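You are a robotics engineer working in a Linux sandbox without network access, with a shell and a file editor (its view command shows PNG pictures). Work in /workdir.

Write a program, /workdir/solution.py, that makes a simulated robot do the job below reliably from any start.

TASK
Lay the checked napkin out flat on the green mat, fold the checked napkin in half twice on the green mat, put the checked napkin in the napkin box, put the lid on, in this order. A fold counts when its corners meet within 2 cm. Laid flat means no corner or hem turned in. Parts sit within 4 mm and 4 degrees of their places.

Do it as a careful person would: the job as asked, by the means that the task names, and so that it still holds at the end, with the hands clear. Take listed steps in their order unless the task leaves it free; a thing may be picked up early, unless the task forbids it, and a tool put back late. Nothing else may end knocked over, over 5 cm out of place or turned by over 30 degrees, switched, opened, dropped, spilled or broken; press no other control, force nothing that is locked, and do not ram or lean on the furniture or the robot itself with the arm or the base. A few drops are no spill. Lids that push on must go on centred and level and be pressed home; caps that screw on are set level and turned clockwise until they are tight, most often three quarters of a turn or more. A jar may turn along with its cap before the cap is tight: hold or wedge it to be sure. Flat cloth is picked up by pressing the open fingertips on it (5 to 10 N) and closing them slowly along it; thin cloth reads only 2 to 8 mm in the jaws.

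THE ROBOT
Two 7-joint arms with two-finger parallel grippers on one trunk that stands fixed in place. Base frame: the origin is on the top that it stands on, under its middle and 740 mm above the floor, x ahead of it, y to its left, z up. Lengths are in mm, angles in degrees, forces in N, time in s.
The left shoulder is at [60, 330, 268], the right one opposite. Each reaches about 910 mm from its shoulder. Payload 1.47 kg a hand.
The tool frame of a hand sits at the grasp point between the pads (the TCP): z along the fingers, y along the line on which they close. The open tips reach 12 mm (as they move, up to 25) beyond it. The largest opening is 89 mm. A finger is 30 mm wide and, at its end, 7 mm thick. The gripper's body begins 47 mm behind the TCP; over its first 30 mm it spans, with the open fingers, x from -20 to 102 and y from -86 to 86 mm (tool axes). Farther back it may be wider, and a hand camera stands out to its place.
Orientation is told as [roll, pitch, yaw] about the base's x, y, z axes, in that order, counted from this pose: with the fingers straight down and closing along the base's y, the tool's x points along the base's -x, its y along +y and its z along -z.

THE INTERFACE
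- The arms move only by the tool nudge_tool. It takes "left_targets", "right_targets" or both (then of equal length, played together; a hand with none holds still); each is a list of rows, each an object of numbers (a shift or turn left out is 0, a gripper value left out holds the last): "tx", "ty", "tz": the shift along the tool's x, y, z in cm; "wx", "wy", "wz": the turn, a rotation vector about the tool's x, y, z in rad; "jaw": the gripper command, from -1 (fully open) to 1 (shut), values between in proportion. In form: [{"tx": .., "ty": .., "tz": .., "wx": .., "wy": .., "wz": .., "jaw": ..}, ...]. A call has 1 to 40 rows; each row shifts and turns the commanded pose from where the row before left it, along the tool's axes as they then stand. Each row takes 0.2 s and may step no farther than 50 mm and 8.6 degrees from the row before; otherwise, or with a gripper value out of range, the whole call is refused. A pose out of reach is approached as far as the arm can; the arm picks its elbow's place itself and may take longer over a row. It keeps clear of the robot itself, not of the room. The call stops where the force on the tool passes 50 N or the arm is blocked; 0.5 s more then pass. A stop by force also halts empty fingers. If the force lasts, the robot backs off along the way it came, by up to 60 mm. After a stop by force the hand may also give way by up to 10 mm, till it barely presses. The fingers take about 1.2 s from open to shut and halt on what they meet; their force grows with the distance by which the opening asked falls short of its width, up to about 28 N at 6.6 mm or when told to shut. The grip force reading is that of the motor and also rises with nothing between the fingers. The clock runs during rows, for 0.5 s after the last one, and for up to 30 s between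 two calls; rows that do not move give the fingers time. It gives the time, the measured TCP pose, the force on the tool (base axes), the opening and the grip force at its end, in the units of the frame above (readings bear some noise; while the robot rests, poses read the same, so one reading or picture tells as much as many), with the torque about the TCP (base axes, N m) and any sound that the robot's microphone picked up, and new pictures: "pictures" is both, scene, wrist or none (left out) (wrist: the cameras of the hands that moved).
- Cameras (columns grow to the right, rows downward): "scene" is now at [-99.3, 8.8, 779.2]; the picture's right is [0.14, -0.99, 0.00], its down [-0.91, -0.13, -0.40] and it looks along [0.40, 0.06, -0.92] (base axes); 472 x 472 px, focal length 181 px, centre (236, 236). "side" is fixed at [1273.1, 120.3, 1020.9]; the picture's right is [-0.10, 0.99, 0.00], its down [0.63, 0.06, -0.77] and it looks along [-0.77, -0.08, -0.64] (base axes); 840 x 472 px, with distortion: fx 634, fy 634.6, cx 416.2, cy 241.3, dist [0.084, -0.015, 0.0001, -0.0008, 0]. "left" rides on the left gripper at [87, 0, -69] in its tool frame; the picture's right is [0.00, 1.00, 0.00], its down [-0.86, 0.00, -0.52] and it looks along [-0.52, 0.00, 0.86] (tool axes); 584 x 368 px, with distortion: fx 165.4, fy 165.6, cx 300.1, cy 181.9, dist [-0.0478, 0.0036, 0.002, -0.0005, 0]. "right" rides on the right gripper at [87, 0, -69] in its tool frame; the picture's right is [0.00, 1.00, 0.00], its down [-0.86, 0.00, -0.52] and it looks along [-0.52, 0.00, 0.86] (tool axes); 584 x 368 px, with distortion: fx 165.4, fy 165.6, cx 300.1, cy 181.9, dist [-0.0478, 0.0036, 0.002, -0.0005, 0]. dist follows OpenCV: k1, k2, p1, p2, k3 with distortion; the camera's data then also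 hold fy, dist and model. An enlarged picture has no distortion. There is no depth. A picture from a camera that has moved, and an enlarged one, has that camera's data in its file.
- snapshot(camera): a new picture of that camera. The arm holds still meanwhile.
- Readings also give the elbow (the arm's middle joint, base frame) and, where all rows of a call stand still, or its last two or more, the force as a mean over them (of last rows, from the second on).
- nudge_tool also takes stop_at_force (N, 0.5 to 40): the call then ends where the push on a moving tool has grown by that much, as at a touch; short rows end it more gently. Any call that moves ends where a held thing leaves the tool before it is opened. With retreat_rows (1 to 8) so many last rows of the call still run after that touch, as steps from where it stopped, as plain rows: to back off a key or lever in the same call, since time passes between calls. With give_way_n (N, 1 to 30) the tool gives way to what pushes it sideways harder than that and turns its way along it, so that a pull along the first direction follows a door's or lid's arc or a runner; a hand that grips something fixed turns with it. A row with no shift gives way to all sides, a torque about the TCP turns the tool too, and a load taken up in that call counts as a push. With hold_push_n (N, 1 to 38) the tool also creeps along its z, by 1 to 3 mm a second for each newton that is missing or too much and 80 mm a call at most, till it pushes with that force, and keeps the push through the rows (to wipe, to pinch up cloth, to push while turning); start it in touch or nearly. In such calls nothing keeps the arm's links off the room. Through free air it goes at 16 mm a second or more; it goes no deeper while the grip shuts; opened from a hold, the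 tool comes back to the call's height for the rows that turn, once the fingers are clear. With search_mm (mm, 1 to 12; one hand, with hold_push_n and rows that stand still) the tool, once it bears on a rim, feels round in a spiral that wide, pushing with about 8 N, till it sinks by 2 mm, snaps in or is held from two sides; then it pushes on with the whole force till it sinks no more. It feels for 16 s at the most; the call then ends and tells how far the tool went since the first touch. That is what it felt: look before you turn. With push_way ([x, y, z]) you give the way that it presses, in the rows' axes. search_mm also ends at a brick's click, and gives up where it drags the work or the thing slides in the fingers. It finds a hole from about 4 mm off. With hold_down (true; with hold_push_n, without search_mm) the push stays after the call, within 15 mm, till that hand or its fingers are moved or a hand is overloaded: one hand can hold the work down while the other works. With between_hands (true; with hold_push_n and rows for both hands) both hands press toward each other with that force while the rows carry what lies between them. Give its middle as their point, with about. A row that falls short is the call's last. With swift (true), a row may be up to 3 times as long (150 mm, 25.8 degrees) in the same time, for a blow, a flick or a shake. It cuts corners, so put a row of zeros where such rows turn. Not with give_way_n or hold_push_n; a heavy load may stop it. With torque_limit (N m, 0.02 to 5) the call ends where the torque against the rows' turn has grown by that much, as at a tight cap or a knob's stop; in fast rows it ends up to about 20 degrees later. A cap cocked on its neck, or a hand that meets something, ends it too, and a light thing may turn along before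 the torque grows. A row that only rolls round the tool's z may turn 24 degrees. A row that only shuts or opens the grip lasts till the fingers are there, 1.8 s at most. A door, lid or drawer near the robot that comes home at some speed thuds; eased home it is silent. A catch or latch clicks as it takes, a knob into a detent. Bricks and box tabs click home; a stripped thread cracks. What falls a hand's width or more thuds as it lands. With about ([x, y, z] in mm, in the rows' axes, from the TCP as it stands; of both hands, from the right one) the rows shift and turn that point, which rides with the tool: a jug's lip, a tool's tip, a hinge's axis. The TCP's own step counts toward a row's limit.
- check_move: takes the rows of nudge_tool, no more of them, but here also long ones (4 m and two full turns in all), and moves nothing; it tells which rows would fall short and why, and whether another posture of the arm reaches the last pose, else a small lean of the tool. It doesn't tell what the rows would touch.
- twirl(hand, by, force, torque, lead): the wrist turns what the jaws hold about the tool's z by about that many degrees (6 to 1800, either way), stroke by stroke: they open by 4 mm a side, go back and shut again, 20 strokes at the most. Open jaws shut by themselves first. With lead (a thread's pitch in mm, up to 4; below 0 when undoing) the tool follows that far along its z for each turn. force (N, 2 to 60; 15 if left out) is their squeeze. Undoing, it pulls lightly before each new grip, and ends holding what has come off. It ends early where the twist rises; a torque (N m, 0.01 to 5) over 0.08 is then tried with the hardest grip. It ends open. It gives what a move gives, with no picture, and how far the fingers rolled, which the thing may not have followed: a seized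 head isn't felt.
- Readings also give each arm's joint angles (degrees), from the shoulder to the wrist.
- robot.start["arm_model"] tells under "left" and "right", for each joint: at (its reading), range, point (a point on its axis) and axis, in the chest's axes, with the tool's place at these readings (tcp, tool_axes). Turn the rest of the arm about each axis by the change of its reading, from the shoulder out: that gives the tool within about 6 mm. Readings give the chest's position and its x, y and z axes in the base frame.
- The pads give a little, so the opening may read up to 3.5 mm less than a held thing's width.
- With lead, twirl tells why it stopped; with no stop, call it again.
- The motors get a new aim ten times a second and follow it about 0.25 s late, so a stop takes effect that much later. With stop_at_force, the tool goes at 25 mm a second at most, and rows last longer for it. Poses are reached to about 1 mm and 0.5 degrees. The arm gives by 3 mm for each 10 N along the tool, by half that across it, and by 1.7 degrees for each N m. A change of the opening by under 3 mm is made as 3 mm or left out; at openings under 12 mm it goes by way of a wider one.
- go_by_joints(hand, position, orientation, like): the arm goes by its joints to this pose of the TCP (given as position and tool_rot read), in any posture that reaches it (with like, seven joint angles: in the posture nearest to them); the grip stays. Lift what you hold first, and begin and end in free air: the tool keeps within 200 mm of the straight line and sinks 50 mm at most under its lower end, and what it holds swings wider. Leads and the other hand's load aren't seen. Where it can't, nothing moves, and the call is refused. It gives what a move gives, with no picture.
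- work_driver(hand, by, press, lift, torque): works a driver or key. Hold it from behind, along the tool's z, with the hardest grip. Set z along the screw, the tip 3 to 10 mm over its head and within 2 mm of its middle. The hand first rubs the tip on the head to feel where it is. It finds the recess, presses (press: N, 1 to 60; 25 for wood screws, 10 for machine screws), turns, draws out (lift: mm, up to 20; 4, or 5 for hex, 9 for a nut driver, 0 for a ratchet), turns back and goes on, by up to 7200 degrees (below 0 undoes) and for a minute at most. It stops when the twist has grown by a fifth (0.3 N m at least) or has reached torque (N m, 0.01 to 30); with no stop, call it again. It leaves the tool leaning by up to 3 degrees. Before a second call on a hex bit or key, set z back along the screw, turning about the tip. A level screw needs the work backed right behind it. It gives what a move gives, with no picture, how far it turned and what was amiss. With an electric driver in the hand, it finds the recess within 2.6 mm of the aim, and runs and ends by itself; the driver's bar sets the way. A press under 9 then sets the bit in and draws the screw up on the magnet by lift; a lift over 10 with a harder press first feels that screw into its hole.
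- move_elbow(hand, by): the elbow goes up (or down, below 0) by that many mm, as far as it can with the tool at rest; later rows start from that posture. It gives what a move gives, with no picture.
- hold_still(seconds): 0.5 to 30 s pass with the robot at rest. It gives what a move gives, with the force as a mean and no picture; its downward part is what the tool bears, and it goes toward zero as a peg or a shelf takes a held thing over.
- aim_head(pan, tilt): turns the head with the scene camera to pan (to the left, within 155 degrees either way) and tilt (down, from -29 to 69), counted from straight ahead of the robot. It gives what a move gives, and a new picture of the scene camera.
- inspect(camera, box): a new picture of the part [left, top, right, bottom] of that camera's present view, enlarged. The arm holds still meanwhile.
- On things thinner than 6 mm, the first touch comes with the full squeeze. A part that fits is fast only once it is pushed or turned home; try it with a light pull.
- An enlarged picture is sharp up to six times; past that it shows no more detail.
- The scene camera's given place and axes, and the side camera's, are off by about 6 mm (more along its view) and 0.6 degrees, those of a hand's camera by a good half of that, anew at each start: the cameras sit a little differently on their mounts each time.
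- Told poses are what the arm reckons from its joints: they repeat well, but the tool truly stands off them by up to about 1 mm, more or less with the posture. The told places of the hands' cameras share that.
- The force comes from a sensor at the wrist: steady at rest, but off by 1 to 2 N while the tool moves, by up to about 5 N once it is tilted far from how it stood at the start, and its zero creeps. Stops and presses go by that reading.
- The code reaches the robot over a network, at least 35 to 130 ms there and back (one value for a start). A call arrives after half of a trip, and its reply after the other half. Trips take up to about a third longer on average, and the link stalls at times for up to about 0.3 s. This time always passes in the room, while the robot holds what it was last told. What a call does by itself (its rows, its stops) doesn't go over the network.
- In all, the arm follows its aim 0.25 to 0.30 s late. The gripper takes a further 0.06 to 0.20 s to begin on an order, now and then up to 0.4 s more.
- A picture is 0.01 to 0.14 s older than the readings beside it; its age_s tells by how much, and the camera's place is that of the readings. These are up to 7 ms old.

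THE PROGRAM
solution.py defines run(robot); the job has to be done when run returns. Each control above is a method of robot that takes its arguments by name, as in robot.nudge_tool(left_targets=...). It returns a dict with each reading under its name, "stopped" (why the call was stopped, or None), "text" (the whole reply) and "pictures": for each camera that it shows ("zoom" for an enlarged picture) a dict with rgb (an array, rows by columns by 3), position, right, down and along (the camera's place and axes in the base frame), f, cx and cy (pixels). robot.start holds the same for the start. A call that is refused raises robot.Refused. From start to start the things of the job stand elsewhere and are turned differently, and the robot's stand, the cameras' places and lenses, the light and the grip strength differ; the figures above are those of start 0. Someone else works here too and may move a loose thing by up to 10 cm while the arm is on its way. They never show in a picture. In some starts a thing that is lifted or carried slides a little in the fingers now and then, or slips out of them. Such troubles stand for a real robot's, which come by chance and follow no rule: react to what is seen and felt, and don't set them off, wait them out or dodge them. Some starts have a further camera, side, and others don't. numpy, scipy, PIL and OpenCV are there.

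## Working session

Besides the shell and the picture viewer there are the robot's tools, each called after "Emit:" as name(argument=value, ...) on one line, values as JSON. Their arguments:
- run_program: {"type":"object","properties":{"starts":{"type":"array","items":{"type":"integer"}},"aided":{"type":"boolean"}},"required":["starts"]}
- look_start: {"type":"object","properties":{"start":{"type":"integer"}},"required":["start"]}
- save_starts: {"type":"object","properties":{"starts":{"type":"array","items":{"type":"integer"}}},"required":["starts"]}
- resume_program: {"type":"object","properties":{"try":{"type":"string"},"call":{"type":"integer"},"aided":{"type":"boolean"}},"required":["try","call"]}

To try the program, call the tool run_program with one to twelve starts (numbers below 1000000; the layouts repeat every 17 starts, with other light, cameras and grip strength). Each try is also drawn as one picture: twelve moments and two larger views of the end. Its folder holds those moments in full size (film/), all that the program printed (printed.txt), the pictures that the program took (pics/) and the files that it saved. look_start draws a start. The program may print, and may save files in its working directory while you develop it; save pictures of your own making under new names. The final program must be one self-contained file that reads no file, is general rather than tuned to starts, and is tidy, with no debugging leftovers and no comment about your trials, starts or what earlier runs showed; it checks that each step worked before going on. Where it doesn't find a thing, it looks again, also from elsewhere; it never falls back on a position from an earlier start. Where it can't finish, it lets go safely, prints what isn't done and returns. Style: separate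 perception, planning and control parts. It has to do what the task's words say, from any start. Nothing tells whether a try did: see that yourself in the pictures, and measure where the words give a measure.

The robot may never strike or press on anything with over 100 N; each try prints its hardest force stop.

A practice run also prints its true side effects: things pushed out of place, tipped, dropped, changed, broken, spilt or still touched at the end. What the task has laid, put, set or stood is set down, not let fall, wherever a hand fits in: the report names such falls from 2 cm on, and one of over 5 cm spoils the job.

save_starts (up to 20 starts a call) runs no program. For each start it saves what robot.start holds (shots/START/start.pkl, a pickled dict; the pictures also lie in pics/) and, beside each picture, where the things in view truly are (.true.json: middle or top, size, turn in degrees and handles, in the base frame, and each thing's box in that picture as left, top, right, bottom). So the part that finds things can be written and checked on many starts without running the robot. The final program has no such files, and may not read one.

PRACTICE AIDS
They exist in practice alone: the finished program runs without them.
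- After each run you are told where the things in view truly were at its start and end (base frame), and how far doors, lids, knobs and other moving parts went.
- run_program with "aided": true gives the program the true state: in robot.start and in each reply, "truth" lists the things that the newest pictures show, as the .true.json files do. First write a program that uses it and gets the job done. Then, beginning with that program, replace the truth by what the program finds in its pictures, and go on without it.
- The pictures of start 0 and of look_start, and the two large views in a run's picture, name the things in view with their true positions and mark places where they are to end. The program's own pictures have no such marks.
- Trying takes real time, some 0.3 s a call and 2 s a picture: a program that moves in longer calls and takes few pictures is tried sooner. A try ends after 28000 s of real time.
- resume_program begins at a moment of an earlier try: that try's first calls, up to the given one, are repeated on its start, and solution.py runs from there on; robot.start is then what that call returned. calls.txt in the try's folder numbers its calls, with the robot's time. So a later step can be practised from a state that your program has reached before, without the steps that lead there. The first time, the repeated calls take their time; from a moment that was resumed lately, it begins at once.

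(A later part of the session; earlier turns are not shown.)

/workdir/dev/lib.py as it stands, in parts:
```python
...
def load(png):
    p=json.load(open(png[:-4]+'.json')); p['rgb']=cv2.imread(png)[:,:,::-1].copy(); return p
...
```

View /workdir/v/m.png

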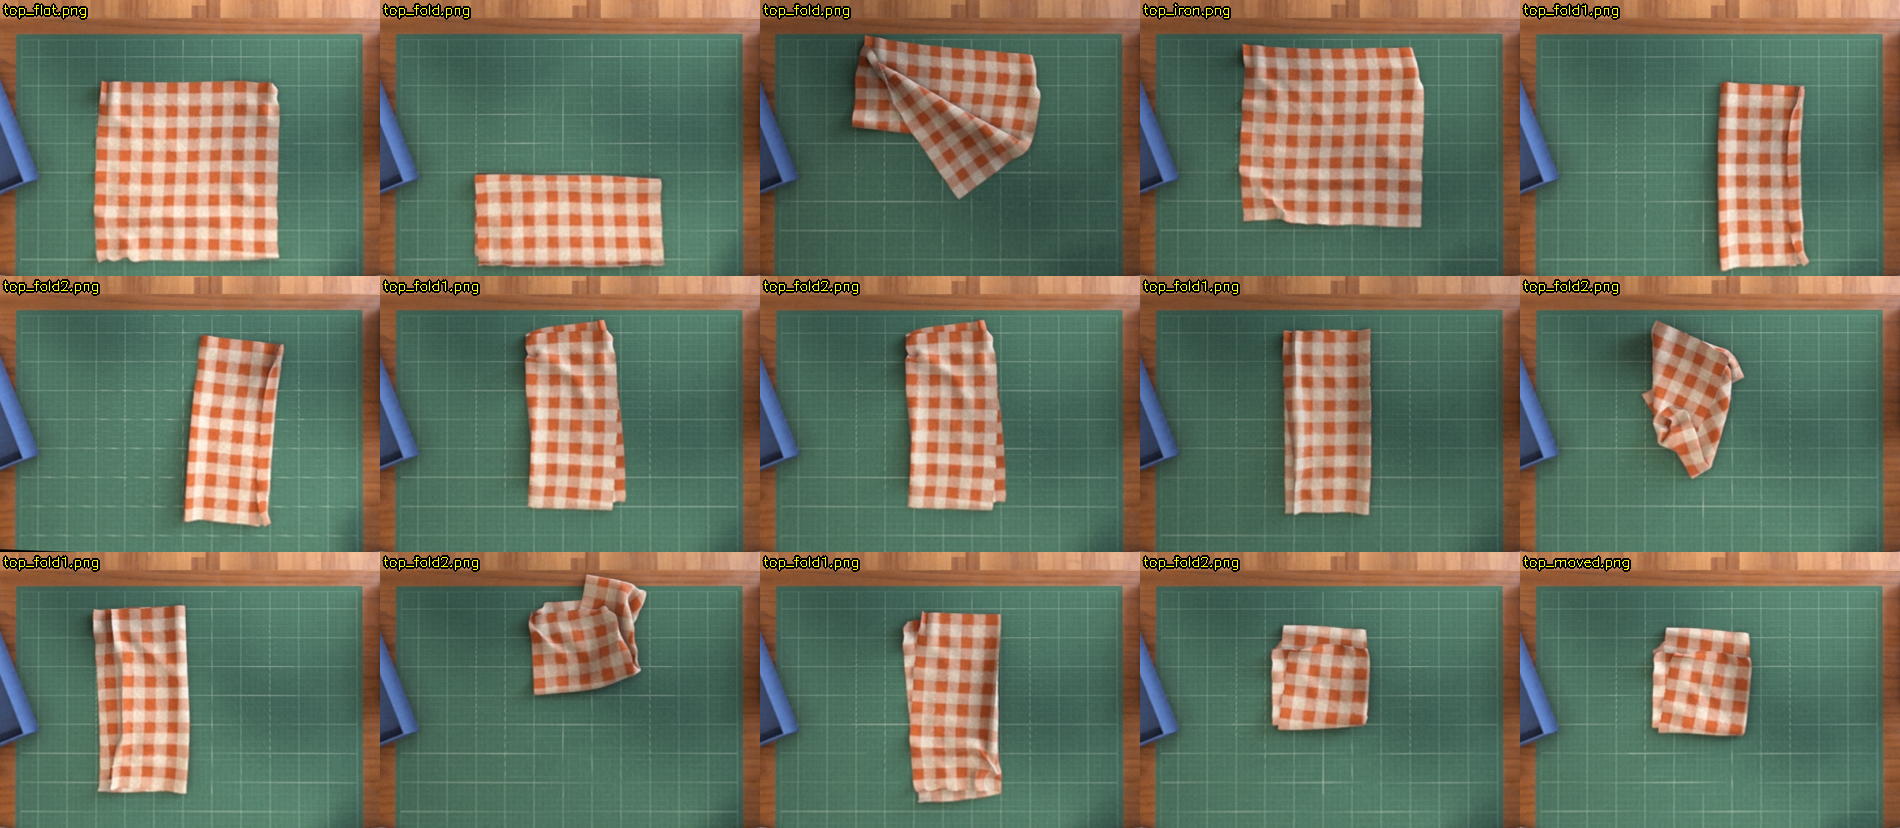

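```bash
cd /workdir; for s in 7 3 0; do grep -B1 "STAGE" runs/027_start$s/log.txt | grep -o "^\[[0-9]* [0-9]*s c[0-9.]*\]" | tr '\n' ' '; grep -o "^\[[0-9]* [0-9]*s c[0-9.]*\]" runs/027_start$s/log.txt | awk 'NR%15==0' | tr '\n' ' '; echo; done; sed -n '/STAGE unfold call 128/,/SETBACK/p' runs/027_start7/log.txt | cut -c1-260 | head -50
```

```text
[73 159s c91.3] [86 290s c123.2] [99 372s c153.1] [113 497s c186.3] [128 617s c220.1] [153 729s c260.3] [166 877s c294.7] [180 974s c327.5] [203 1088s c358.6] [216 1216s c392.1] [229 1316s c423.3] [15 35s c20.4] [30 65s c36.0] [45 94s c55.2] [60 122s c75.0] [75 165s c95.7] [90 303s c130.7] [105 415s c168.5] [120 564s c204.7] [135 642s c234.9] [150 720s c254.0] [165 873s c294.7] [180 974s c327.5] [195 1068s c350.8] [210 1162s c378.3] [225 1302s c417.0] [240 1407s c451.9] 
[73 146s c85.7] [85 284s c117.7] [98 381s c145.2] [111 504s c175.9] [124 628s c207.1] [138 723s c239.6] [155 816s c270.3] [195 972s c331.9] [231 1195s c375.2] [236 1201s c378.5] [249 1316s c404.7] [15 30s c18.1] [30 58s c33.4] [45 86s c51.5] [60 113s c69.7] [75 153s c91.5] [90 302s c126.2] [105 442s c161.9] [120 613s c201.2] [135 717s c235.6] [150 787s c261.4] [165 863s c301.4] [180 923s c315.9] [195 972s c331.9] [210 1086s c356.1] [225 1183s c370.6] [240 1213s c384.8] [255 1347s c414.5] 
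[73 155s c89.8] [85 301s c122.4] [98 402s c151.9] [111 517s c177.5] [124 644s c209.6] [137 761s c240.0] [154 938s c279.5] [172 1077s c320.8] [189 1170s c352.0] [203 1280s c384.7] [220 1350s c414.7] [15 32s c18.7] [30 63s c35.2] [45 96s c55.0] [60 126s c73.4] [75 163s c95.7] [90 325s c132.0] [105 449s c165.1] [120 627s c200.8] [135 759s c240.0] [150 922s c273.1] [165 1020s c306.5] [180 1122s c338.3] [195 1213s c365.6] [210 1314s c399.4] [225 1382s c427.4] 
  NOTE STAGE unfold call 128
  NOTE flat? [312.2 317.9 315.4 311.4] stray 3.4 short [4.8 0.4 2.2 1. ] skew 6.9 share 1.05
[129 626s c228.7] nudge 32  l:[ 265.2 -146.3  109.3] [   0.    -0.2 -178.9] F[0.0, 0.3, -0.5] M[-0.04, 0.02, 0.0] o25.6 g0 j[36, -16, 79] r:[ 551.  -139.4  109.3] [  -0.3    0.1 -179. ] F[0.5, 0.5, 0.4] M[-0.07, 0.08, 0.01] o26.5 g0 j[2, -1, 21]
[130 627s c228.7] check 12 
    ! every row is in reach
  NOTE plan hem w319 lr t-1 c90 -35
[131 630s c230.1] nudge 3  l:[ 264.6 -145.3   26.8] [  -0.1   -0.2 -178.9] F[0.1, 0.2, -0.2] M[-0.03, 0.01, 0.0] o25.6 g0 j[32, -25, 85] r:[ 550.4 -140.9   26.8] [   0.2   -0.1 -179. ] F[0.6, 0.6, 0.6] M[-0.06, 0.09, 0.0] o26.5 g0 j[2, -2, 21]
[132 633s c231.1] nudge 2 {'hold_push_n': 5.0} l:[ 265.4 -146.9   26. ] [  -0.1   -0.1 -178.9] F[-0.7, 1.8, 7.0] M[0.13, 0.05, 0.01] o25.9 g1 j[32, -26, 85] r:[ 550.6 -139.9   26.4] [   0.     0.1 -178.9] F[-0.1, 0.2, 4.9] M[-0.01, 0.07, 0.02] o26.5 g0 j[2, -2
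[133 638s c232.8] nudge 1 {'hold_push_n': 5.0} l:[ 266.1 -146.8   25.6] [   0.1    0.1 -178.9] F[0.7, 1.3, 5.2] M[-0.05, 0.04, -0.01] o0.0 g20 j[31, -26, 86] r:[ 550.7 -139.9   25.9] [  -0.1    0.2 -178.9] F[-0.5, 0.9, 5.1] M[-0.09, 0.1, 0.01] o0.0 g18 j[2, -2
[134 640s c233.8] nudge 1  l:[ 264.8 -145.1   36.7] [  -0.1   -0.1 -178.9] F[0.1, 0.1, -0.3] M[-0.01, 0.03, 0.01] o0.0 g20 j[32, -24, 85] r:[ 550.3 -141.    36.4] [   0.     0.1 -179. ] F[0.2, 0.6, 0.1] M[-0.08, 0.04, 0.0] o0.0 g18 j[2, -2, 21]
    ! stopped in row 1 (right hand): the held thing left the tool; the commanded pose is now the measured one
[135 642s c234.9] nudge 2  l:[ 264.7 -145.3   26.7] [  -0.1   -0.1 -178.9] F[0.1, 0.4, -0.4] M[-0.05, 0.04, 0.0] o34.0 g0 j[31, -25, 85] r:[ 549.9 -140.3   27.3] [   0.     0.1 -179. ] F[0.2, 0.2, 0.2] M[-0.02, 0.04, 0.01] o34.0 g0 j[2, -2, 21]
[136 646s c236.0] nudge 2 {'hold_push_n': 6.6} l:[ 265.2 -146.7   25.5] [  -0.1    0.  -178.9] F[-0.7, 1.7, 6.9] M[0.17, 0.07, 0.01] o34.4 g1 j[31, -26, 85] r:[ 551.  -139.    25.7] [  -0.3    0.3 -178.9] F[-1.3, 0.6, 6.3] M[0.05, 0.07, 0.04] o34.4 g0 j[2, -2,
[137 652s c237.5] nudge 1 {'hold_push_n': 6.6} l:[ 266.2 -147.6   25.7] [   0.     0.1 -178.9] F[0.5, 0.2, 5.3] M[0.02, 0.06, 0.0] o2.0 g25 j[31, -26, 85] r:[ 551.8 -138.3   25.9] [  -0.1    0.2 -178.8] F[0.7, 1.3, 5.8] M[0.0, 0.01, 0.01] o2.0 g25 j[2, -2, 21]
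[138 655s c238.4] nudge 1  l:[ 264.6 -145.5   35.8] [  -0.2    0.  -178.9] F[0.3, 0.1, -0.1] M[0.0, 0.06, 0.0] o2.0 g25 j[32, -24, 85] r:[ 549.7 -140.1   35.9] [   0.     0.  -178.8] F[0.6, 0.5, 0.2] M[-0.06, 0.11, 0.0] o2.0 g25 j[2, -2, 21]
[139 667s c241.2] nudge 11  l:[ 247.6 -111.4  327.5] [  -0.2   -0.1 -180. ] F[0.4, 0.0, -0.2] M[0.0, 0.06, 0.01] o2.0 g26 j[40, 0, 67] r:[ 532.5 -111.4  327.5] [   0.    -0.4 -179.9] F[0.3, 0.8, -0.1] M[-0.11, 0.06, 0.01] o2.0 g25 j[5, 0, 25]
[140 673s c242.7] nudge 4  l:[ 247.8 -111.6  328. ] [ -0.1  -0.1 180. ] F[0.1, 0.0, -0.4] M[0.01, 0.01, 0.01] o2.0 g25 j[40, 0, 67] r:[ 533.2 -111.4  328.7] [  -0.1   -0.3 -179.9] F[0.4, 0.4, 0.1] M[-0.05, 0.09, 0.0] o2.0 g25 j[5, 0, 25]
[141 690s c246.9] nudge 18  l:[248.2  93.  157.3] [  0.4   0.  180. ] F[0.3, 0.0, -0.5] M[0.02, 0.06, 0.01] o2.0 g26 j[24, 15, 39] r:[532.9  93.3 157. ] [  -0.1    0.3 -179.9] F[0.3, 0.6, 0.5] M[-0.08, 0.06, 0.01] o2.0 g25 j[9, -6, 45]
[142 692s c246.9] snaps  {'camera': 'left'}
  TRUE napkin [[241, 93, 135], [544, 94, 134], [540, -109, 6], [242, -99, 13]] open 0.65 top 145.0 d [303, 240, 298, 227, 383, 378]
[143 693s c246.9] inspe  {'camera': 'left', 'box': [341, 93, 496, 209]}
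  NOTE lower left [ 232.1 -113. ] guess [230.6 -77. ]
[144 694s c246.9] snaps  {'camera': 'right'}
  TRUE napkin [[241, 93, 135], [544, 93, 134], [540, -109, 6], [242, -99, 13]] open 0.65 top 145.0 d [303, 239, 298, 227, 383, 378]
[145 695s c246.9] inspe  {'camera': 'right', 'box': [342, 61, 509, 194]}
  NOTE lower right [ 537.4 -113. ] guess [549.4 -77. ]
[146 710s c250.9] nudge 14  l:[242.2 -70.4  41.5] [  0.4   0.  180. ] F[0.1, 0.2, -0.1] M[-0.02, 0.01, 0.01] o2.0 g25 j[34, -17, 78] r:[526.8 -70.6  42.3] [  -0.1    0.2 -179.8] F[0.9, 1.0, 0.4] M[-0.14, 0.16, 0.02] o2.0 g25 j[7, -5, 32]
[147 712s c250.9] snaps  {'camera': 'left'}
  TRUE napkin [[236, -70, 19], [539, -71, 20], [540, -109, 6], [241, -101, 12]] open 0.5 top 30.0 d [303, 41, 299, 32, 307, 300]
[148 713s c250.9] inspe  {'camera': 'left', 'box': [213, 93, 503, 269]}
  NOTE lower left [ -76.4 -127.5] guess [ 232.1 -113. ]
  NOTE SETBACK round a lower corner is not to be seen
```

```bash
cd /workdir; cat dev/ed.py dev/build.py; python3 - <<'E'
import pickle,glob
for f in sorted(glob.glob('shots/*/start.pkl'),key=lambda f:int(f.split('/')[1])):
    d=pickle.load(open(f,'rb')); print(f.split('/')[1],d['left_position'],d['right_position'],list(d['pictures']))
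E
```

```text
class Ed:
    def __init__(s,name):
        import glob; s.p=glob.glob(f'/workdir/src/{name}_*.py')[0]; s.s=open(s.p).read()
    def rep(s,a,b):
        assert s.s.count(a)==1,(s.s.count(a),a); s.s=s.s.replace(a,b); return s
    def between(s,a,b,new):
        i=s.s.index(a); j=s.s.index(b,i+1) if b else len(s.s); s.s=s.s[:i]+new+s.s[j:]; return s
    def save(s): open(s.p,'w').write(s.s)
import sys,glob,re
src=''.join(open(f).read() for f in sorted(glob.glob('/workdir/src/?_*.py')))
if len(sys.argv)>1 and sys.argv[1]=='final':
    src=''.join(l for l in src.splitlines(True) if 'DEV.' not in l)
else:
    src+=open('/workdir/dev/hook.py').read()
    if len(sys.argv)>1: src+=open(sys.argv[1]).read()
compile(src,'solution.py','exec'); open('/workdir/solution.py','w').write(src); print(len(src.splitlines()),'lines')
0 [363.1, 455.3, 326.0] [492.7, 7.9, 322.8] ['scene', 'right', 'left', 'side']
1 [400.4, 532.2, 274.4] [458.4, 62.7, 270.5] ['scene', 'right', 'left', 'side']
2 [426.8, 500.2, 322.6] [388.9, 44.4, 323.9] ['scene', 'right', 'left', 'side']
3 [380.6, 472.5, 300.3] [460.3, 47.3, 248.4] ['scene', 'right', 'left', 'side']
4 [336.1, 499.4, 351.0] [463.2, 20.9, 335.3] ['scene', 'right', 'left', 'side']
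5 [350.9, 536.3, 351.0] [390.2, 34.7, 280.7] ['scene', 'right', 'left', 'side']
6 [435.9, 393.7, 249.3] [389.8, -36.7, 287.3] ['scene', 'right', 'left', 'side']
7 [359.4, 530.4, 349.6] [455.0, 82.3, 278.3] ['scene', 'right', 'left', 'side']
8 [428.4, 467.2, 291.8] [460.7, 46.0, 274.1] ['scene', 'right', 'left', 'side']
9 [363.8, 412.6, 349.5] [457.0, 72.7, 277.1] ['scene', 'right', 'left', 'side']
10 [436.8, 468.5, 289.4] [462.6, 25.3, 244.4] ['scene', 'right', 'left', 'side']
11 [372.8, 521.2, 310.1] [459.5, 53.3, 275.7] ['scene', 'right', 'left', 'side']
12 [387.8, 490.9, 302.8] [497.7, 33.7, 246.5] ['scene', 'right', 'left', 'side']
13 [348.1, 538.2, 350.9] [461.2, 38.6, 339.6] ['scene', 'right', 'left', 'side']
14 [373.3, 272.8, 299.8] [380.6, -91.2, 291.1] ['scene', 'right', 'left', 'side']
15 [345.5, 184.4, 333.7] [444.8, -128.0, 254.3] ['scene', 'right', 'left', 'side']
16 [359.8, 154.0, 319.1] [439.8, -143.9, 278.7] ['scene', 'right', 'left', 'side']
```

```bash
cd /workdir; wc -l src/*; cat src/a_base.py src/c_plan.py
```

```text
  108 src/a_base.py
  454 src/b_see.py
  618 src/c_plan.py
  212 src/d_control.py
  409 src/e_job.py
 1801 total
"""Lays a napkin out flat, folds it twice, puts it in its box and puts the lid on.

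The file has five parts: geometry, perception, planning, control and the job itself.
Lengths are in mm, angles in degrees, forces in N; places are in the robot's base frame.
"""
import itertools
from dataclasses import dataclass, field, replace

import cv2
import numpy as np
from scipy.optimize import least_squares
from scipy.spatial.transform import Rotation

HANDS = ('left', 'right')
SHOULDER = {'left': np.array([60., 330.]), 'right': np.array([60., -330.])}
UP = np.array([0., 0., 1.])


class Setback(Exception):
    """A step did not work out; it may be tried again after a new look."""


class GiveUp(Exception):
    """The job cannot be finished."""


# ======================================================================================
# Geometry
# ======================================================================================

def length(v):
    return float(np.linalg.norm(v))


def unit(v):
    return np.asarray(v, float) / max(length(v), 1e-9)


def heading(v):
    return float(np.degrees(np.arctan2(v[1], v[0])))


def way(angle):
    return np.array([np.cos(np.radians(angle)), np.sin(np.radians(angle))])


def left_of(v):
    return np.array([-v[1], v[0]])


def wrap(angle, period=360):
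    return (angle + period / 2) % period - period / 2


def turned(v, angle):
    c, s = way(angle)
    return np.asarray(v) @ np.array([[c, s], [-s, c]])


def normal_toward(along, toward):
    """The unit normal of a direction, on the side that `toward` points to."""
    normal = left_of(unit(along))
    return normal if normal @ toward >= 0 else -normal


def at_height(xy, z):
    xy = np.asarray(xy, float)
    return np.concatenate([xy, np.full(xy.shape[:-1] + (1,), float(z))], -1)


def distance_to_segment(points, a, b):
    share = np.clip((points - a) @ (b - a) / max((b - a) @ (b - a), 1e-9), 0, 1)
    return np.linalg.norm(points - a - np.multiply.outer(share, b - a), axis=-1)


def fit_line(points):
    """A point on the line through the points, its way from first to last, and the scatter."""
    middle = points.mean(0)
    along = np.linalg.svd(points - middle, full_matrices=False)[2][0]
    along = along if along @ (points[-1] - points[0]) >= 0 else -along
    return middle, along, float(np.std((points - middle) @ left_of(along)))


def crossing(point_a, way_a, point_b, way_b):
    steps = np.linalg.lstsq(np.stack([way_a, -way_b], 1), point_b - point_a, rcond=None)[0]
    return point_a + steps[0] * way_a


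def gap_between(a, b):
    """How far two convex polygons are apart at least; below zero where they overlap."""
    normals = [left_of(unit(q - p)) for shape in (a, b) for p, q in zip(shape, np.roll(shape, 1, 0))]
    return max(max((a @ n).min() - (b @ n).max(), (b @ n).min() - (a @ n).max()) for n in normals)


@dataclass
class Block:
    """An upright square block: the box, or the lid without its bow."""
    centre: np.ndarray
    yaw: float
    side: float
    top: float
    foot: float = 0.

    def corners(self):
        return self.centre + np.array([way(self.yaw + 45 + 90 * k) for k in range(4)]) * self.side / 2 ** .5

    def vertices(self):
        return np.vstack([at_height(self.corners(), self.foot), at_height(self.corners(), self.top)])


# ======================================================================================
# Planning
# ======================================================================================
# A pose is [x, y, z, yaw, lean about x, lean about y] of a TCP. Its yaw is not wrapped, so
# that it also tells how far the wrist is wound. A stance is a dict of poses by hand.

TIP = 24.5             # how far nearly shut fingertips reach beyond the TCP
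FREE_HEIGHT = 110.     # a TCP this high clears everything on the table
INSET = 17.            # from a side hem to the middle of a finger
DEEP, SHALLOW = 39., 15.    # from the held hem to the middle of a pinch
BITE = 28.             # from an edge to the inner finger that takes it for a fold
PACKING_BITE = 36.     # the same for the thick crease of the folded napkin
NARROW_GAP = 121.      # the least distance between the hands when their cameras point outward
PACKED_RUN = 150.      # from the wall behind the packed napkin to the fingers on its crease
NEARLY_FLAT = 0.75     # the share of the napkin's area from which its four edges are taken to be in sight
REST = {'left': np.array([300., 480., 260., -180., 0., 0.]),
        'right': np.array([300., -480., 260., -180., 0., 0.])}


def pose_at(xy, z, yaw, lean=(0., 0.)):
    return np.array([xy[0], xy[1], z, yaw, lean[0], lean[1]], float)


def tip_pose(xy, height, yaw, lean=(0., 0.)):
    """The pose that puts the fingertips at a place; the hand leans along `lean` by its length."""
    lean = np.asarray(lean, float)
    return pose_at(xy + TIP * np.radians(lean), height + TIP, yaw, left_of(lean))


def finger_reach(opening):
    """How far the fingertips reach beyond the TCP; they swing on links."""
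    return np.sqrt(53.4 ** 2 - (opening / 2 - 9) ** 2) - 27.9


def shifted(pose, xy=(0., 0.), z=0.):
    return pose + np.array([xy[0], xy[1], z, 0, 0, 0])


def raised(pose, z=FREE_HEIGHT):
    return shifted(pose, z=max(z - pose[2], 0))


def lifted(stance, z):
    return {hand: shifted(pose, z=z) for hand, pose in stance.items()}


def tool_axes(pose):
    turn = Rotation.from_rotvec([*pose[4:], 0], degrees=True) * Rotation.from_euler('z', pose[3], degrees=True)
    return turn.as_matrix() @ np.diag([-1., 1., -1.])


def easy_yaw(hand, xy):
    """The yaw at which the wrist is in the middle of its range."""
    return heading(np.asarray(xy[:2]) - SHOULDER[hand]) - 180


def yaws_closing_along(hand, xy, direction):
    yaw = easy_yaw(hand, xy)
    yaw += wrap(heading(direction) - 90 - yaw, 180)
    return [yaw, yaw - 180, yaw + 180]


def wrist_of(pose):
    return pose[:3] + 282 * np.array([np.radians(pose[5]), -np.radians(pose[4]), 1])


def arm_slack(hand, pose):
    """How far a pose is from the arm's limits of reach and wrist turn; below zero beyond them."""
    reach = 720 - length(wrist_of(pose) - [*SHOULDER[hand], 268])
    from_base = length(pose[:2] - SHOULDER[hand]) - np.interp(pose[2], (100, 280), (200, 170))
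    twist = 152 - abs(pose[3] - easy_yaw(hand, pose))
    return min(reach, from_base, twist, pose[0] - 140)


def forearm_points(hand, pose):
    shoulder, wrist = np.array([*SHOULDER[hand], 268]), wrist_of(pose)
    span, along = min(length(wrist - shoulder), 728), unit(wrist - shoulder)
    ahead = (298 ** 2 + span ** 2 - 431 ** 2) / (2 * span)
    elbow = shoulder + ahead * along + np.sqrt(max(298 ** 2 - ahead ** 2, 0)) * unit(UP - along[2] * along)
    return np.vstack([np.linspace(elbow, wrist, 10), np.linspace(wrist, pose[:3], 6)[1:-1]])


def hand_footprint(pose):
    return pose[:2] + turned(np.array([[45., 90.], [-125., 90.], [-125., -90.], [45., -90.]]), pose[3])


def pair_slack(stance):
    """How much room the two arms and hands leave each other."""
    left, right = (forearm_points(hand, stance[hand]) for hand in HANDS)
    arms = np.linalg.norm(left[:, None] - right, axis=-1).min() - 105
    if length(stance['left'][:2] - stance['right'][:2]) > 400:
        return arms
    return min(arms, gap_between(*(hand_footprint(stance[hand]) for hand in HANDS)) - 10)


def slack(stances):
    """The least room along a list of stances."""
    least = np.inf
    for stance in stances:
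        least = min([least] + [arm_slack(hand, pose) for hand, pose in stance.items()])
        if len(stance) == 2 and least >= 0:
            least = min(least, pair_slack(stance))
        if least < 0:
            break
    return least


def parted(stance):
    """A stance with the hands drawn away from each other."""
    apart = 70 * unit((stance['left'] - stance['right'])[:2])
    return {hand: hover_pose(hand, pose[:2] + sign * apart, pose[2], pose[3])
            for (hand, pose), sign in zip(stance.items(), (1, -1))}


def swing(start, end):
    """Stances that take each hand from one pose to another on an arc round its arm's base."""
    def polar(hand, pose):
        offset = pose[:2] - SHOULDER[hand]
        return np.array([length(offset), heading(offset), *pose[2:]])

    def between(share):
        mixed = {hand: (1 - share) * polar(hand, start[hand]) + share * polar(hand, end[hand]) for hand in HANDS}
        return {hand: np.array([*SHOULDER[hand] + p[0] * way(p[1]), *p[2:]]) for hand, p in mixed.items()}

    rates = [100 * (between(a)[hand] - between(b)[hand]) for hand in HANDS for a, b in ((0, 0.01), (0.99, 1))]
    count = int(max(max(length(rate[:3]) / 48, length(rate[3:]) / 8.3) for rate in rates)) + 1
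    return [between((k + 1) / count) for k in range(count)]


def plan_travel(now, goal):
    """Stances that take both hands through free air to a goal without meeting."""
    def path(stops):
        return [start] + [stance for a, b in zip([start] + stops, stops + [end]) for stance in swing(a, b)]

    def room(stances):
        return min(map(pair_slack, stances))

    start, end = ({hand: raised(stance[hand]) for hand in HANDS} for stance in (now, goal))
    detours = ([[]] + [[{**start, hand: end[hand]}] for hand in HANDS]
               + [[{**end, hand: REST[hand]}] for hand in HANDS] + [[REST]])
    routes = [before + detour + after for detour in detours
              for before in ([], [parted(start)]) for after in ([], [parted(end)])]
    enough = min(5, pair_slack(start) - 1, pair_slack(end) - 1)
    best = next((p for p in map(path, routes) if room(p) >= enough), None) or max(map(path, routes), key=room)
    return best[:-1] + [end, goal][:1 + any(goal[hand][2] < FREE_HEIGHT for hand in HANDS)]


def work_centre(mat):
    """The place on the mat where both hands work best."""
    return np.clip([390., 0.], mat.centre - [45, 80], mat.centre + [45, 80])


def survey_pose(centre):
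    return pose_at(centre - [70, 0], 370, -180, (0, -12))


def hover_pose(hand, xy, z, yaw=None):
    """A pose over a place, drawn toward or away from the arm's base as far as its reach needs."""
    offset = np.maximum(xy, [150, -np.inf]) - SHOULDER[hand]
    radius = np.clip(length(offset), 215, np.sqrt(712 ** 2 - (z + 14) ** 2))
    return pose_at(SHOULDER[hand] + radius * unit(offset), z, easy_yaw(hand, xy) if yaw is None else yaw)


# ----- box and lid --------------------------------------------------------------------

def base_footprints():
    return [shoulder + 75 * np.array([way(a) for a in range(0, 360, 30)]) for shoulder in SHOULDER.values()]


def plan_route(block, goal, obstacles, mat):
    """Places that lead a block to its goal past the obstacles, the goal last; None if there is no way."""
    obstacles = obstacles + base_footprints()
    allowed = [min(8, gap_between(block.corners(), o) - 2, gap_between(goal.corners(), o) - 2) for o in obstacles]
    middle = (block.centre + goal.centre) / 2
    detours = [[]] + [[replace(block, centre=middle + [dx, dy], yaw=yaw)]
                      for dx, dy in sorted(itertools.product(range(-180, 181, 60), repeat=2), key=length)
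                      for yaw in (goal.yaw, block.yaw) if mat.low[0] < middle[0] + dx < mat.high[0] - 60]
    for detour in detours:
        stops = [block, *detour, goal]
        places = [replace(block, centre=a.centre + share * (b.centre - a.centre), yaw=a.yaw + share * (b.yaw - a.yaw))
                  for a, b in zip(stops, stops[1:]) for share in np.linspace(0, 1, 9)[1:]]
        if all(gap_between(place.corners(), o) >= least for place in places for o, least in zip(obstacles, allowed)):
            return places
    return None


def riding_pose(pose, block, place):
    """Where a hand that holds a block goes when the block goes to another place."""
    turn = place.yaw - block.yaw
    return pose_at(place.centre + turned(pose[:2] - block.centre, turn), pose[2], pose[3] + turn)


def carried(block, grip, pose):
    """Where a block is once the hand that took it at `grip` has gone to `pose`."""
    turn = pose[3] - grip[3]
    return replace(block, centre=pose[:2] + turned(block.centre - grip[:2], turn), yaw=block.yaw + turn)


def grips_on(name, block, hand):
    """The poses in which a hand can take the box by a wall or the lid by its bow."""
    for k in range(4):
        outward = way(block.yaw + 90 * k)
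        xy = block.centre + (name == 'box') * outward * (BOX.side / 2 - 1.5)
        for yaw in yaws_closing_along(hand, xy, outward):
            yield pose_at(xy, 40 if name == 'box' else LID.top + 25, yaw)


def plan_carry(name, block, route, hand, cloth=None):
    """The poses of a hand that carries a block along a route, the grip first; None if it cannot."""
    def worth(poses):
        room = min(slack([{hand: pose} for pose in poses + [raised(poses[0]), raised(poses[-1])]]), 60)
        if cloth is not None and room > 0 and name == 'box':
            room *= np.clip(np.linalg.norm(cloth.outline - poses[0][:2], axis=1).min() / 60, 0.01, 1)
        return room

    best = max(([grip] + [riding_pose(grip, block, place) for place in route]
                for grip in grips_on(name, block, hand)), key=worth)
    return best if worth(best) > 0 else None


def parking_places(name, block, mat):
    """Places beside the work for the box or the lid, the nearest first."""
    side = 1 if name == 'box' else -1
    y = work_centre(mat)[1] + side * 385
    y = max(y, block.centre[1]) if side > 0 else min(y, block.centre[1])
    places = [replace(block, centre=np.array([x, y]), yaw=block.yaw - wrap(block.yaw, 90))
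              for x in np.arange(mat.high[0] - 100, mat.low[0] + 100, -25)]
    places = [p for p in places if min(gap_between(p.corners(), base) for base in base_footprints()) > 70]
    return sorted(places, key=lambda place: length(place.centre - block.centre))


def intruders(seen, known, mat):
    """Those of the blocks in sight that have come nearer to the work than they were."""
    def distance(block):
        return abs(block.centre[1] - work_centre(mat)[1])

    return {name: block for name, block in seen.items() if distance(block) < min(distance(known[name]), 385) - 35}


def plan_capping(lid, box, hand):
    """The grip on the lid and the place on the box that a hand can bring it to; None if it cannot."""
    def room(option):
        grip, seat = option
        end = riding_pose(grip, lid, seat)
        stances = [{hand: pose} for pose in (grip, raised(grip), end, raised(end, 150))]
        return min(slack(stances), 60) - 0.1 * abs(seat.yaw - lid.yaw)

    yaw = lid.yaw + wrap(box.yaw - lid.yaw, 90)
    seats = [replace(lid, centre=box.centre, yaw=yaw + turn) for turn in (0, 90, -90)]
    best = max(itertools.product(grips_on('lid', lid, hand), seats), key=room)
    return best if room(best) > 5 else None


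def plan_lid_route(lid, seat, box, mat):
< truncated lines 372-440 >
...re_holds(cloth, last):
    """Holds on the hems of a nearly flat napkin. A turned-in edge is left to hang, since a pinch would fix it."""
    short = shortfalls(cloth, outer_square(cloth))
    wear = 6 if last is not None and last.hold.kind == 'hem' else 25
    flaws = [(short[k] + short[k - 3] + 2 * max(NAPKIN - 4 - hold.width, 0) + wear * reuse(hold, last), hold)
             for k, hold in enumerate(edge_holds(cloth, SHALLOW))]
    return [replace(hold, width=NAPKIN) for _, hold in sorted(flaws, key=lambda item: item[0])]


def hem_end(cloth, corner, sign):
    """Where the hem that leaves a corner, ahead or back along the outline, is lost from sight."""
    points = cloth.along_outline(corner.index, 0, sign * (NAPKIN + 40))
    end, lag = 25, 14
    while end < len(points) - 1:
        run = unit(points[end] - points[0])
        if (unit(points[end] - points[end - lag]) @ run < np.cos(np.radians(38))
                or length(points[end] - points[0]) > NAPKIN + 8):
            break
        end += 1
    run = unit(points[end - lag] - points[0])
    for k in range(50, end - 35, 20):
        if cloth.follows_checks(points[k] + 22 * sign * left_of(run), points[k + 10] - points[k - 10]) < 0.1:
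            return points[k]
    return points[np.argmax((points[:end] - points[0]) @ run)]


def hem_holds(cloth, last):
    """Holds along a hem that runs out from a clear corner, the most promising first."""
    found = []
    for corner, sign in itertools.product([c for c in cloth.corners if c.clear], (1, -1)):
        end = hem_end(cloth, corner, sign)
        other = min(cloth.corners, key=lambda c: length(c.place - end))
        end, quality = (other.place, other.quality) if length(other.place - end) < 20 else (end, 0)
        reach = length(end - corner.place)
        whole = other.clear and quality > 0 and reach > NAPKIN - 22
        if reach > 0.62 * NAPKIN and cloth.share > 0.33:
            hold = replace(edge_hold(corner.place, end, cloth.centre, SHALLOW), width=NAPKIN)
            if not whole or cloth.share < 0.62:
                hold = loose_hold(cloth, [p + (DEEP - SHALLOW) * hold.inward for p in hold.places], hold.inward)
            found.append((2 * reach / NAPKIN + corner.quality + quality + whole - reuse(hold, last), hold))
    return [hold for _, hold in sorted(found, key=lambda item: -item[0])]


def pair_holds(cloth):
    """Holds on two clear corners that are near enough to each other to share a hem."""
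    pairs = itertools.combinations([corner for corner in cloth.corners if corner.clear], 2)
    return [loose_hold(cloth, [corner.place + 30 * corner.inward for corner in (a, b)],
                       normal_toward(b.place - a.place, a.inward + b.inward), depth=21)
            for a, b in sorted(pairs, key=lambda pair: -pair[0].quality - pair[1].quality)
            if 120 < length(a.place - b.place) < NAPKIN + 10]


def far_ends(cloth):
    points = cloth.outline[::2]
    apart = np.linalg.norm(points[:, None] - points, axis=-1)
    return points[list(np.unravel_index(apart.argmax(), apart.shape))]


def diagonal_holds(cloth):
    """Holds on both ends of a napkin that is drawn out along its diagonal; they lay it as a triangle."""
    a, b = far_ends(cloth)
    along = unit(b - a)
    return [loose_hold(cloth, [a + 40 * along, b - 40 * along], side * normal_toward(along, cloth.centre - a),
                       width=min(length(b - a) + 44, 414)) for side in (1, -1) if length(b - a) > 1.1 * NAPKIN]


def triangle_holds(cloth, depth):
    """Holds on one end of a triangle and on its apex, far enough in to catch the top layer alone."""
    ends = far_ends(cloth)
    heights = np.abs((cloth.outline - ends[0]) @ left_of(unit(ends[1] - ends[0])))
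    if length(ends[1] - ends[0]) < 1.1 * NAPKIN or heights.max() < 135 or not 0.36 < cloth.share < 0.7:
        return []
    apex = cloth.outline[heights.argmax()]
    if cloth.share * NAPKIN ** 2 > 0.78 * heights.max() * length(ends[1] - ends[0]):
        return []
    inside = apex + depth * (unit(ends[0] - apex) + unit(ends[1] - apex))
    edges = [edge_hold(apex, end, cloth.centre, DEEP) for end in sorted(ends, key=lambda e: -length(e - apex))]
    return [loose_hold(cloth, [inside, edge.places[1]], edge.inward) for edge in edges]


def tip_holds(cloth, clear, last):
    """Holds for one hand on the clear corners, or on the other tips of the outline; those that trailed first."""
    def promise(corner):
        trailed = last is not None and (corner.place - cloth.centre) @ last.course < 0
        return corner.quality + length(corner.place - cloth.centre) / 150 + 0.5 * trailed

    tips = sorted((corner for corner in cloth.corners if corner.clear == clear), key=promise, reverse=True)
    ways = [tip.inward if clear else unit(tip.inward + unit(cloth.centre - tip.place)) for tip in tips]
    return [loose_hold(cloth, [tip.place + (29 if clear else 36) * inward], inward) for tip, inward in zip(tips, ways)]


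def is_free(places, blocks):
    """Whether fingers that come down on the places keep clear of the box's walls and of the lid."""
    def outside(block):
        return np.abs(turned(places - block.centre, -block.yaw)).max(-1) - block.side / 2

    return (np.abs(outside(blocks['box'])) > 38) & (outside(blocks['lid']) > 38)


def heap_hold(cloth, blocks):
    depth = cv2.distanceTransform(cloth.mask.astype(np.uint8), cv2.DIST_L2, 5) * is_free(cloth.top.xy, blocks)
    place = cloth.top.xy[np.unravel_index(depth.argmax(), depth.shape)]
    return Hold('heap', [place], cloth.along_checks(place, way(90)))


def unfolding_holds(cloth, blocks, history):
    """The holds worth trying on a napkin that is not yet flat, the best first, given the lays so far."""
    last = history[-1] if history else None
    kinds = [lay.hold.kind for lay in history]
    tries = len(list(itertools.takewhile('loose'.__eq__, reversed(kinds))))
    holds = square_holds(cloth, last) if cloth.share > NEARLY_FLAT else []
    if kinds[-1:] in (['tip'], ['heap']):
        holds += pair_holds(cloth) + diagonal_holds(cloth) + hem_holds(cloth, last)
    elif tries < 5:
        holds += triangle_holds(cloth, 38 + 12 * min(tries, 3)) + hem_holds(cloth, last)
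    heap, tips = [heap_hold(cloth, blocks)], tip_holds(cloth, False, last)
    holds += tip_holds(cloth, True, last) + (tips + heap if history else heap + tips)
    return [hold for hold in holds if is_free(np.array(hold.places), blocks).all()]


def sweeping_holds(cloth):
    """Holds from which the fingers can sweep out the two edges that are turned in the most."""
    holds = edge_holds(cloth, 48)
    return max(holds[0::2], holds[1::2], key=lambda pair: pair[0].width + pair[1].width)


# ----- moves with the napkin ----------------------------------------------------------

@dataclass
class Grasp:
    """Which hand takes which place of a hold, and at what yaw."""
    hold: Hold
    yaws: dict

    @property
    def middle(self):
        return np.mean(self.hold.places, 0)

    @property
    def gap(self):
        return length(self.hold.places[0] - self.hold.places[-1])

    def stance(self, middle, height, turn=0., gap=None, lean=0.):
        scale = gap / self.gap if gap else 1
        return {hand: tip_pose(middle + scale * turned(place - self.middle, turn), height, yaw + turn,
                               turned(self.hold.inward, turn) * lean)
                for (hand, yaw), place in zip(self.yaws.items(), self.hold.places)}

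    def pinning(self, opening, rise):
        """The stance with the inner fingers on the places and the outer ones `rise` higher; the lower ones touch."""
        lean = np.clip(rise / (opening + 7), -0.22, 0.22)
        height = (opening / 2 + 7) * abs(lean) + finger_reach(opening) - TIP
        return self.stance(self.middle - self.hold.inward * opening / 2, height, lean=np.degrees(lean))

    def lift(self, middle, height, turn):
        """Stances that lift the napkin and bring it, turned, over another place."""
        return [self.stance(self.middle + share * (middle - self.middle), 70 + share ** .6 * (height - 70), share * turn)
                for share in np.linspace(0, 1, 7)]


def grasps_for(hold):
    """Every way to put hands on a hold."""
    closing = hold.closing or [hold.inward] * len(hold.places)
    for hands in itertools.permutations(HANDS, len(hold.places)):
        for yaws in itertools.product(*map(yaws_closing_along, hands, hold.places, closing)):
            grasp = Grasp(hold, dict(zip(hands, yaws)))
            if slack([grasp.stance(grasp.middle, 0), grasp.stance(grasp.middle, FREE_HEIGHT)]) >= 0:
                yield grasp


@dataclass
class Lay:
    """How the hands lay the napkin down: turned by `turn`, along `course`, counted from `origin`."""
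    grasp: Grasp
    turn: float
    course: np.ndarray
    origin: np.ndarray
    profile: list

    @property
    def hold(self):
        return self.grasp.hold

    def stances(self, gap=None):
        return [self.grasp.stance(self.origin + run * self.course, height, self.turn, gap)
                for run, height in self.profile]

    def lift(self):
        run, height = self.profile[0]
        return self.grasp.lift(self.origin + run * self.course, height, self.turn)


def feasible(options, stances_of):
    """Of lays with their costs, those that the arms have room for: the cheapest for each grasp and course."""
    given = set()
    for _, lay in sorted(options, key=lambda option: option[0]):
        key = (id(lay.grasp), *lay.course)
        if key not in given and slack(stances_of(lay)) > 3 and slack(lay.lift()) >= 0:
            given.add(key)
            yield lay


def plan_hang(hold, mat):
    """Lifts a hold high with one hand and trails the cloth out across the mat."""
    profile = [(-450, 425), (-435, 385), (-350, 330), (-200, 190), (-50, 45), (0, 12)]
    options = []
    for grasp, side, dx in itertools.product(grasps_for(hold), (1, -1), (0, 40, -40)):
        course = way(90 * side)
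        origin = np.clip(work_centre(mat) + [dx, 0] + 200 * course, mat.low + 50, mat.high - 50)
        turn = wrap(heading(-course) - heading(hold.inward))
        options.append((abs(dx) + 0.1 * abs(turn) + 30 * (side < 0), Lay(grasp, turn, course, origin, profile)))
    return feasible(options, Lay.stances)


def plan_spread(hold, mat):
    """Lifts a hold with both hands and lays the napkin out by trailing it; the origin is where they let go."""
    diagonal = hold.width > NAPKIN
    drop = (260 if diagonal else NAPKIN) - hold.depth
    ending = ([(-65, 30), (-30, 5), (-25, 3)] if hold.kind == 'hem' else [(-35, 42), (8, hold.depth - 4), (-10, 7)])
    middles = [np.clip(work_centre(mat) + shift, mat.centre - [55, 115], mat.centre + [55, 115])
               for shift in ((0, 0), (-50, 0), (50, 30), (-50, -60), (0, 60), (50, 90))]
    options = []
    for grasp, course, spare in itertools.product(grasps_for(hold), (180, 0, 90, -90), (65, 25, -15)):
        turn = wrap(course + 180 - heading(hold.inward))
        travel = drop + spare + 10
        profile = [(-travel, drop + 17), (12 - travel, drop - 13), (-0.55 * travel, 0.56 * drop)] + ending
        for rank, middle in enumerate(middles):
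            lay = Lay(grasp, turn, way(course), middle + (NAPKIN / 2 - hold.depth) * way(course), profile)
            cost = 0.2 * abs(turn) + (150 if diagonal else 25) * abs(way(course)[1]) + 3 * rank - spare
            options.append((cost, lay))
    return feasible(options, lambda lay: lay.stances(hold.width - 2 * INSET))


def plan_unfolding(holds, mat):
    for hold in holds:
        yield from itertools.islice((plan_spread if len(hold.places) == 2 else plan_hang)(hold, mat), 2)


def plan_fold(holds, mat, courses, hanging):
    """Lifts a hold and trails the napkin's free half onto the mat; the origin is where its hem comes to lie."""
    profile = [(-35, hanging + 24), (-25, hanging + 6), (65, hanging - 42), (170, hanging - NAPKIN / 2 + 7)]
    options = []
    for rank, hold in enumerate(holds):
        for grasp, course, dx, dy in itertools.product(grasps_for(hold), courses, (0, -30, 30), (0, 45, -45, 80)):
            turn = wrap(course - heading(hold.inward))
            middle = work_centre(mat) + [dx, dy]
            outline = np.array([[1, 1], [1, -1], [-1.4, 1], [-1.4, -1]]) * [NAPKIN / 4, hold.width / 2]
            if mat.margin(middle + turned(outline, course)) > 18:
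                cost = 8 * rank + 0.1 * length([dx, dy]) + 0.1 * abs(turn) + abs(wrap(course, 90))
                options.append((cost, Lay(grasp, turn, way(course), middle - NAPKIN / 4 * way(course), profile)))
    return feasible(options, lambda lay: lay.stances() + [
        lay.grasp.stance(lay.origin + run * lay.course, 0, lay.turn) for run in (-10, 60)])


def first_folds(cloth, mat):
    short = shortfalls(cloth, outer_square(cloth))
    holds = edge_holds(cloth, SHALLOW)
    holds = [holds[k] for k in np.argsort(short + np.roll(short, -1))]
    return plan_fold(holds, mat, (90, -90, 80, 100, -80, -100), NAPKIN - BITE)


def second_folds(cloth, mat):
    holds = [hold for hold in edge_holds(cloth, BITE, NARROW_GAP) if hold.width < 0.7 * NAPKIN]
    return plan_fold(holds, mat, (0, 180, 15, -15, 165, -165), NAPKIN - BITE)


def aim_at_corners(lay, lower, weights):
    """The lay with its origin where the hands bring the held edge onto the lower corners, and its course squared."""
    along = lower[1] - lower[0]
    skew = np.clip(wrap(heading(normal_toward(along, lay.course)) - heading(lay.course)), -8, 8) * 2 * min(weights)
    course = turned(lay.course, skew)
    half = normal_toward(course, along) * lay.hold.width / 2
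    origin = np.average([lower[0] + half, lower[1] - half], 0, weights) + (BITE - 1) * course
    return replace(lay, turn=lay.turn + skew, course=course, origin=origin)


def flattening_grasp(lay):
    """Where the inner fingers pin the top layer of a fold while the outer ones sweep its edge out."""
    stance = lay.grasp.stance(lay.origin + 32 * lay.course, 0, lay.turn)
    hold = replace(lay.hold, places=[pose[:2] for pose in stance.values()], inward=lay.course)
    return Grasp(hold, {hand: pose[3] for hand, pose in stance.items()})


def plan_packing(cloth, toward_crease, box):
    """Lifts the folded napkin by its crease and draws it over a wall into the box; the origin is that wall."""
    crease = min(edge_holds(cloth, PACKING_BITE), key=lambda hold: hold.inward @ toward_crease)
    profile = [(-30, 190), (-25, 150), (40, 125), (80, 98), (100, 55), (118, 24), (PACKED_RUN, 13)]
    options = []
    for grasp, k in itertools.product(grasps_for(replace(crease, places=[np.mean(crease.places, 0)])), range(4)):
        course = way(box.yaw + 90 * k)
        turn = wrap(heading(-course) - heading(crease.inward))
        lay = Lay(grasp, turn, course, box.centre - BOX_INSIDE / 2 * course, profile)
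        options.append((abs(turn) - min(slack(lay.stances()), 40), lay))
    return feasible(options, Lay.stances)
```

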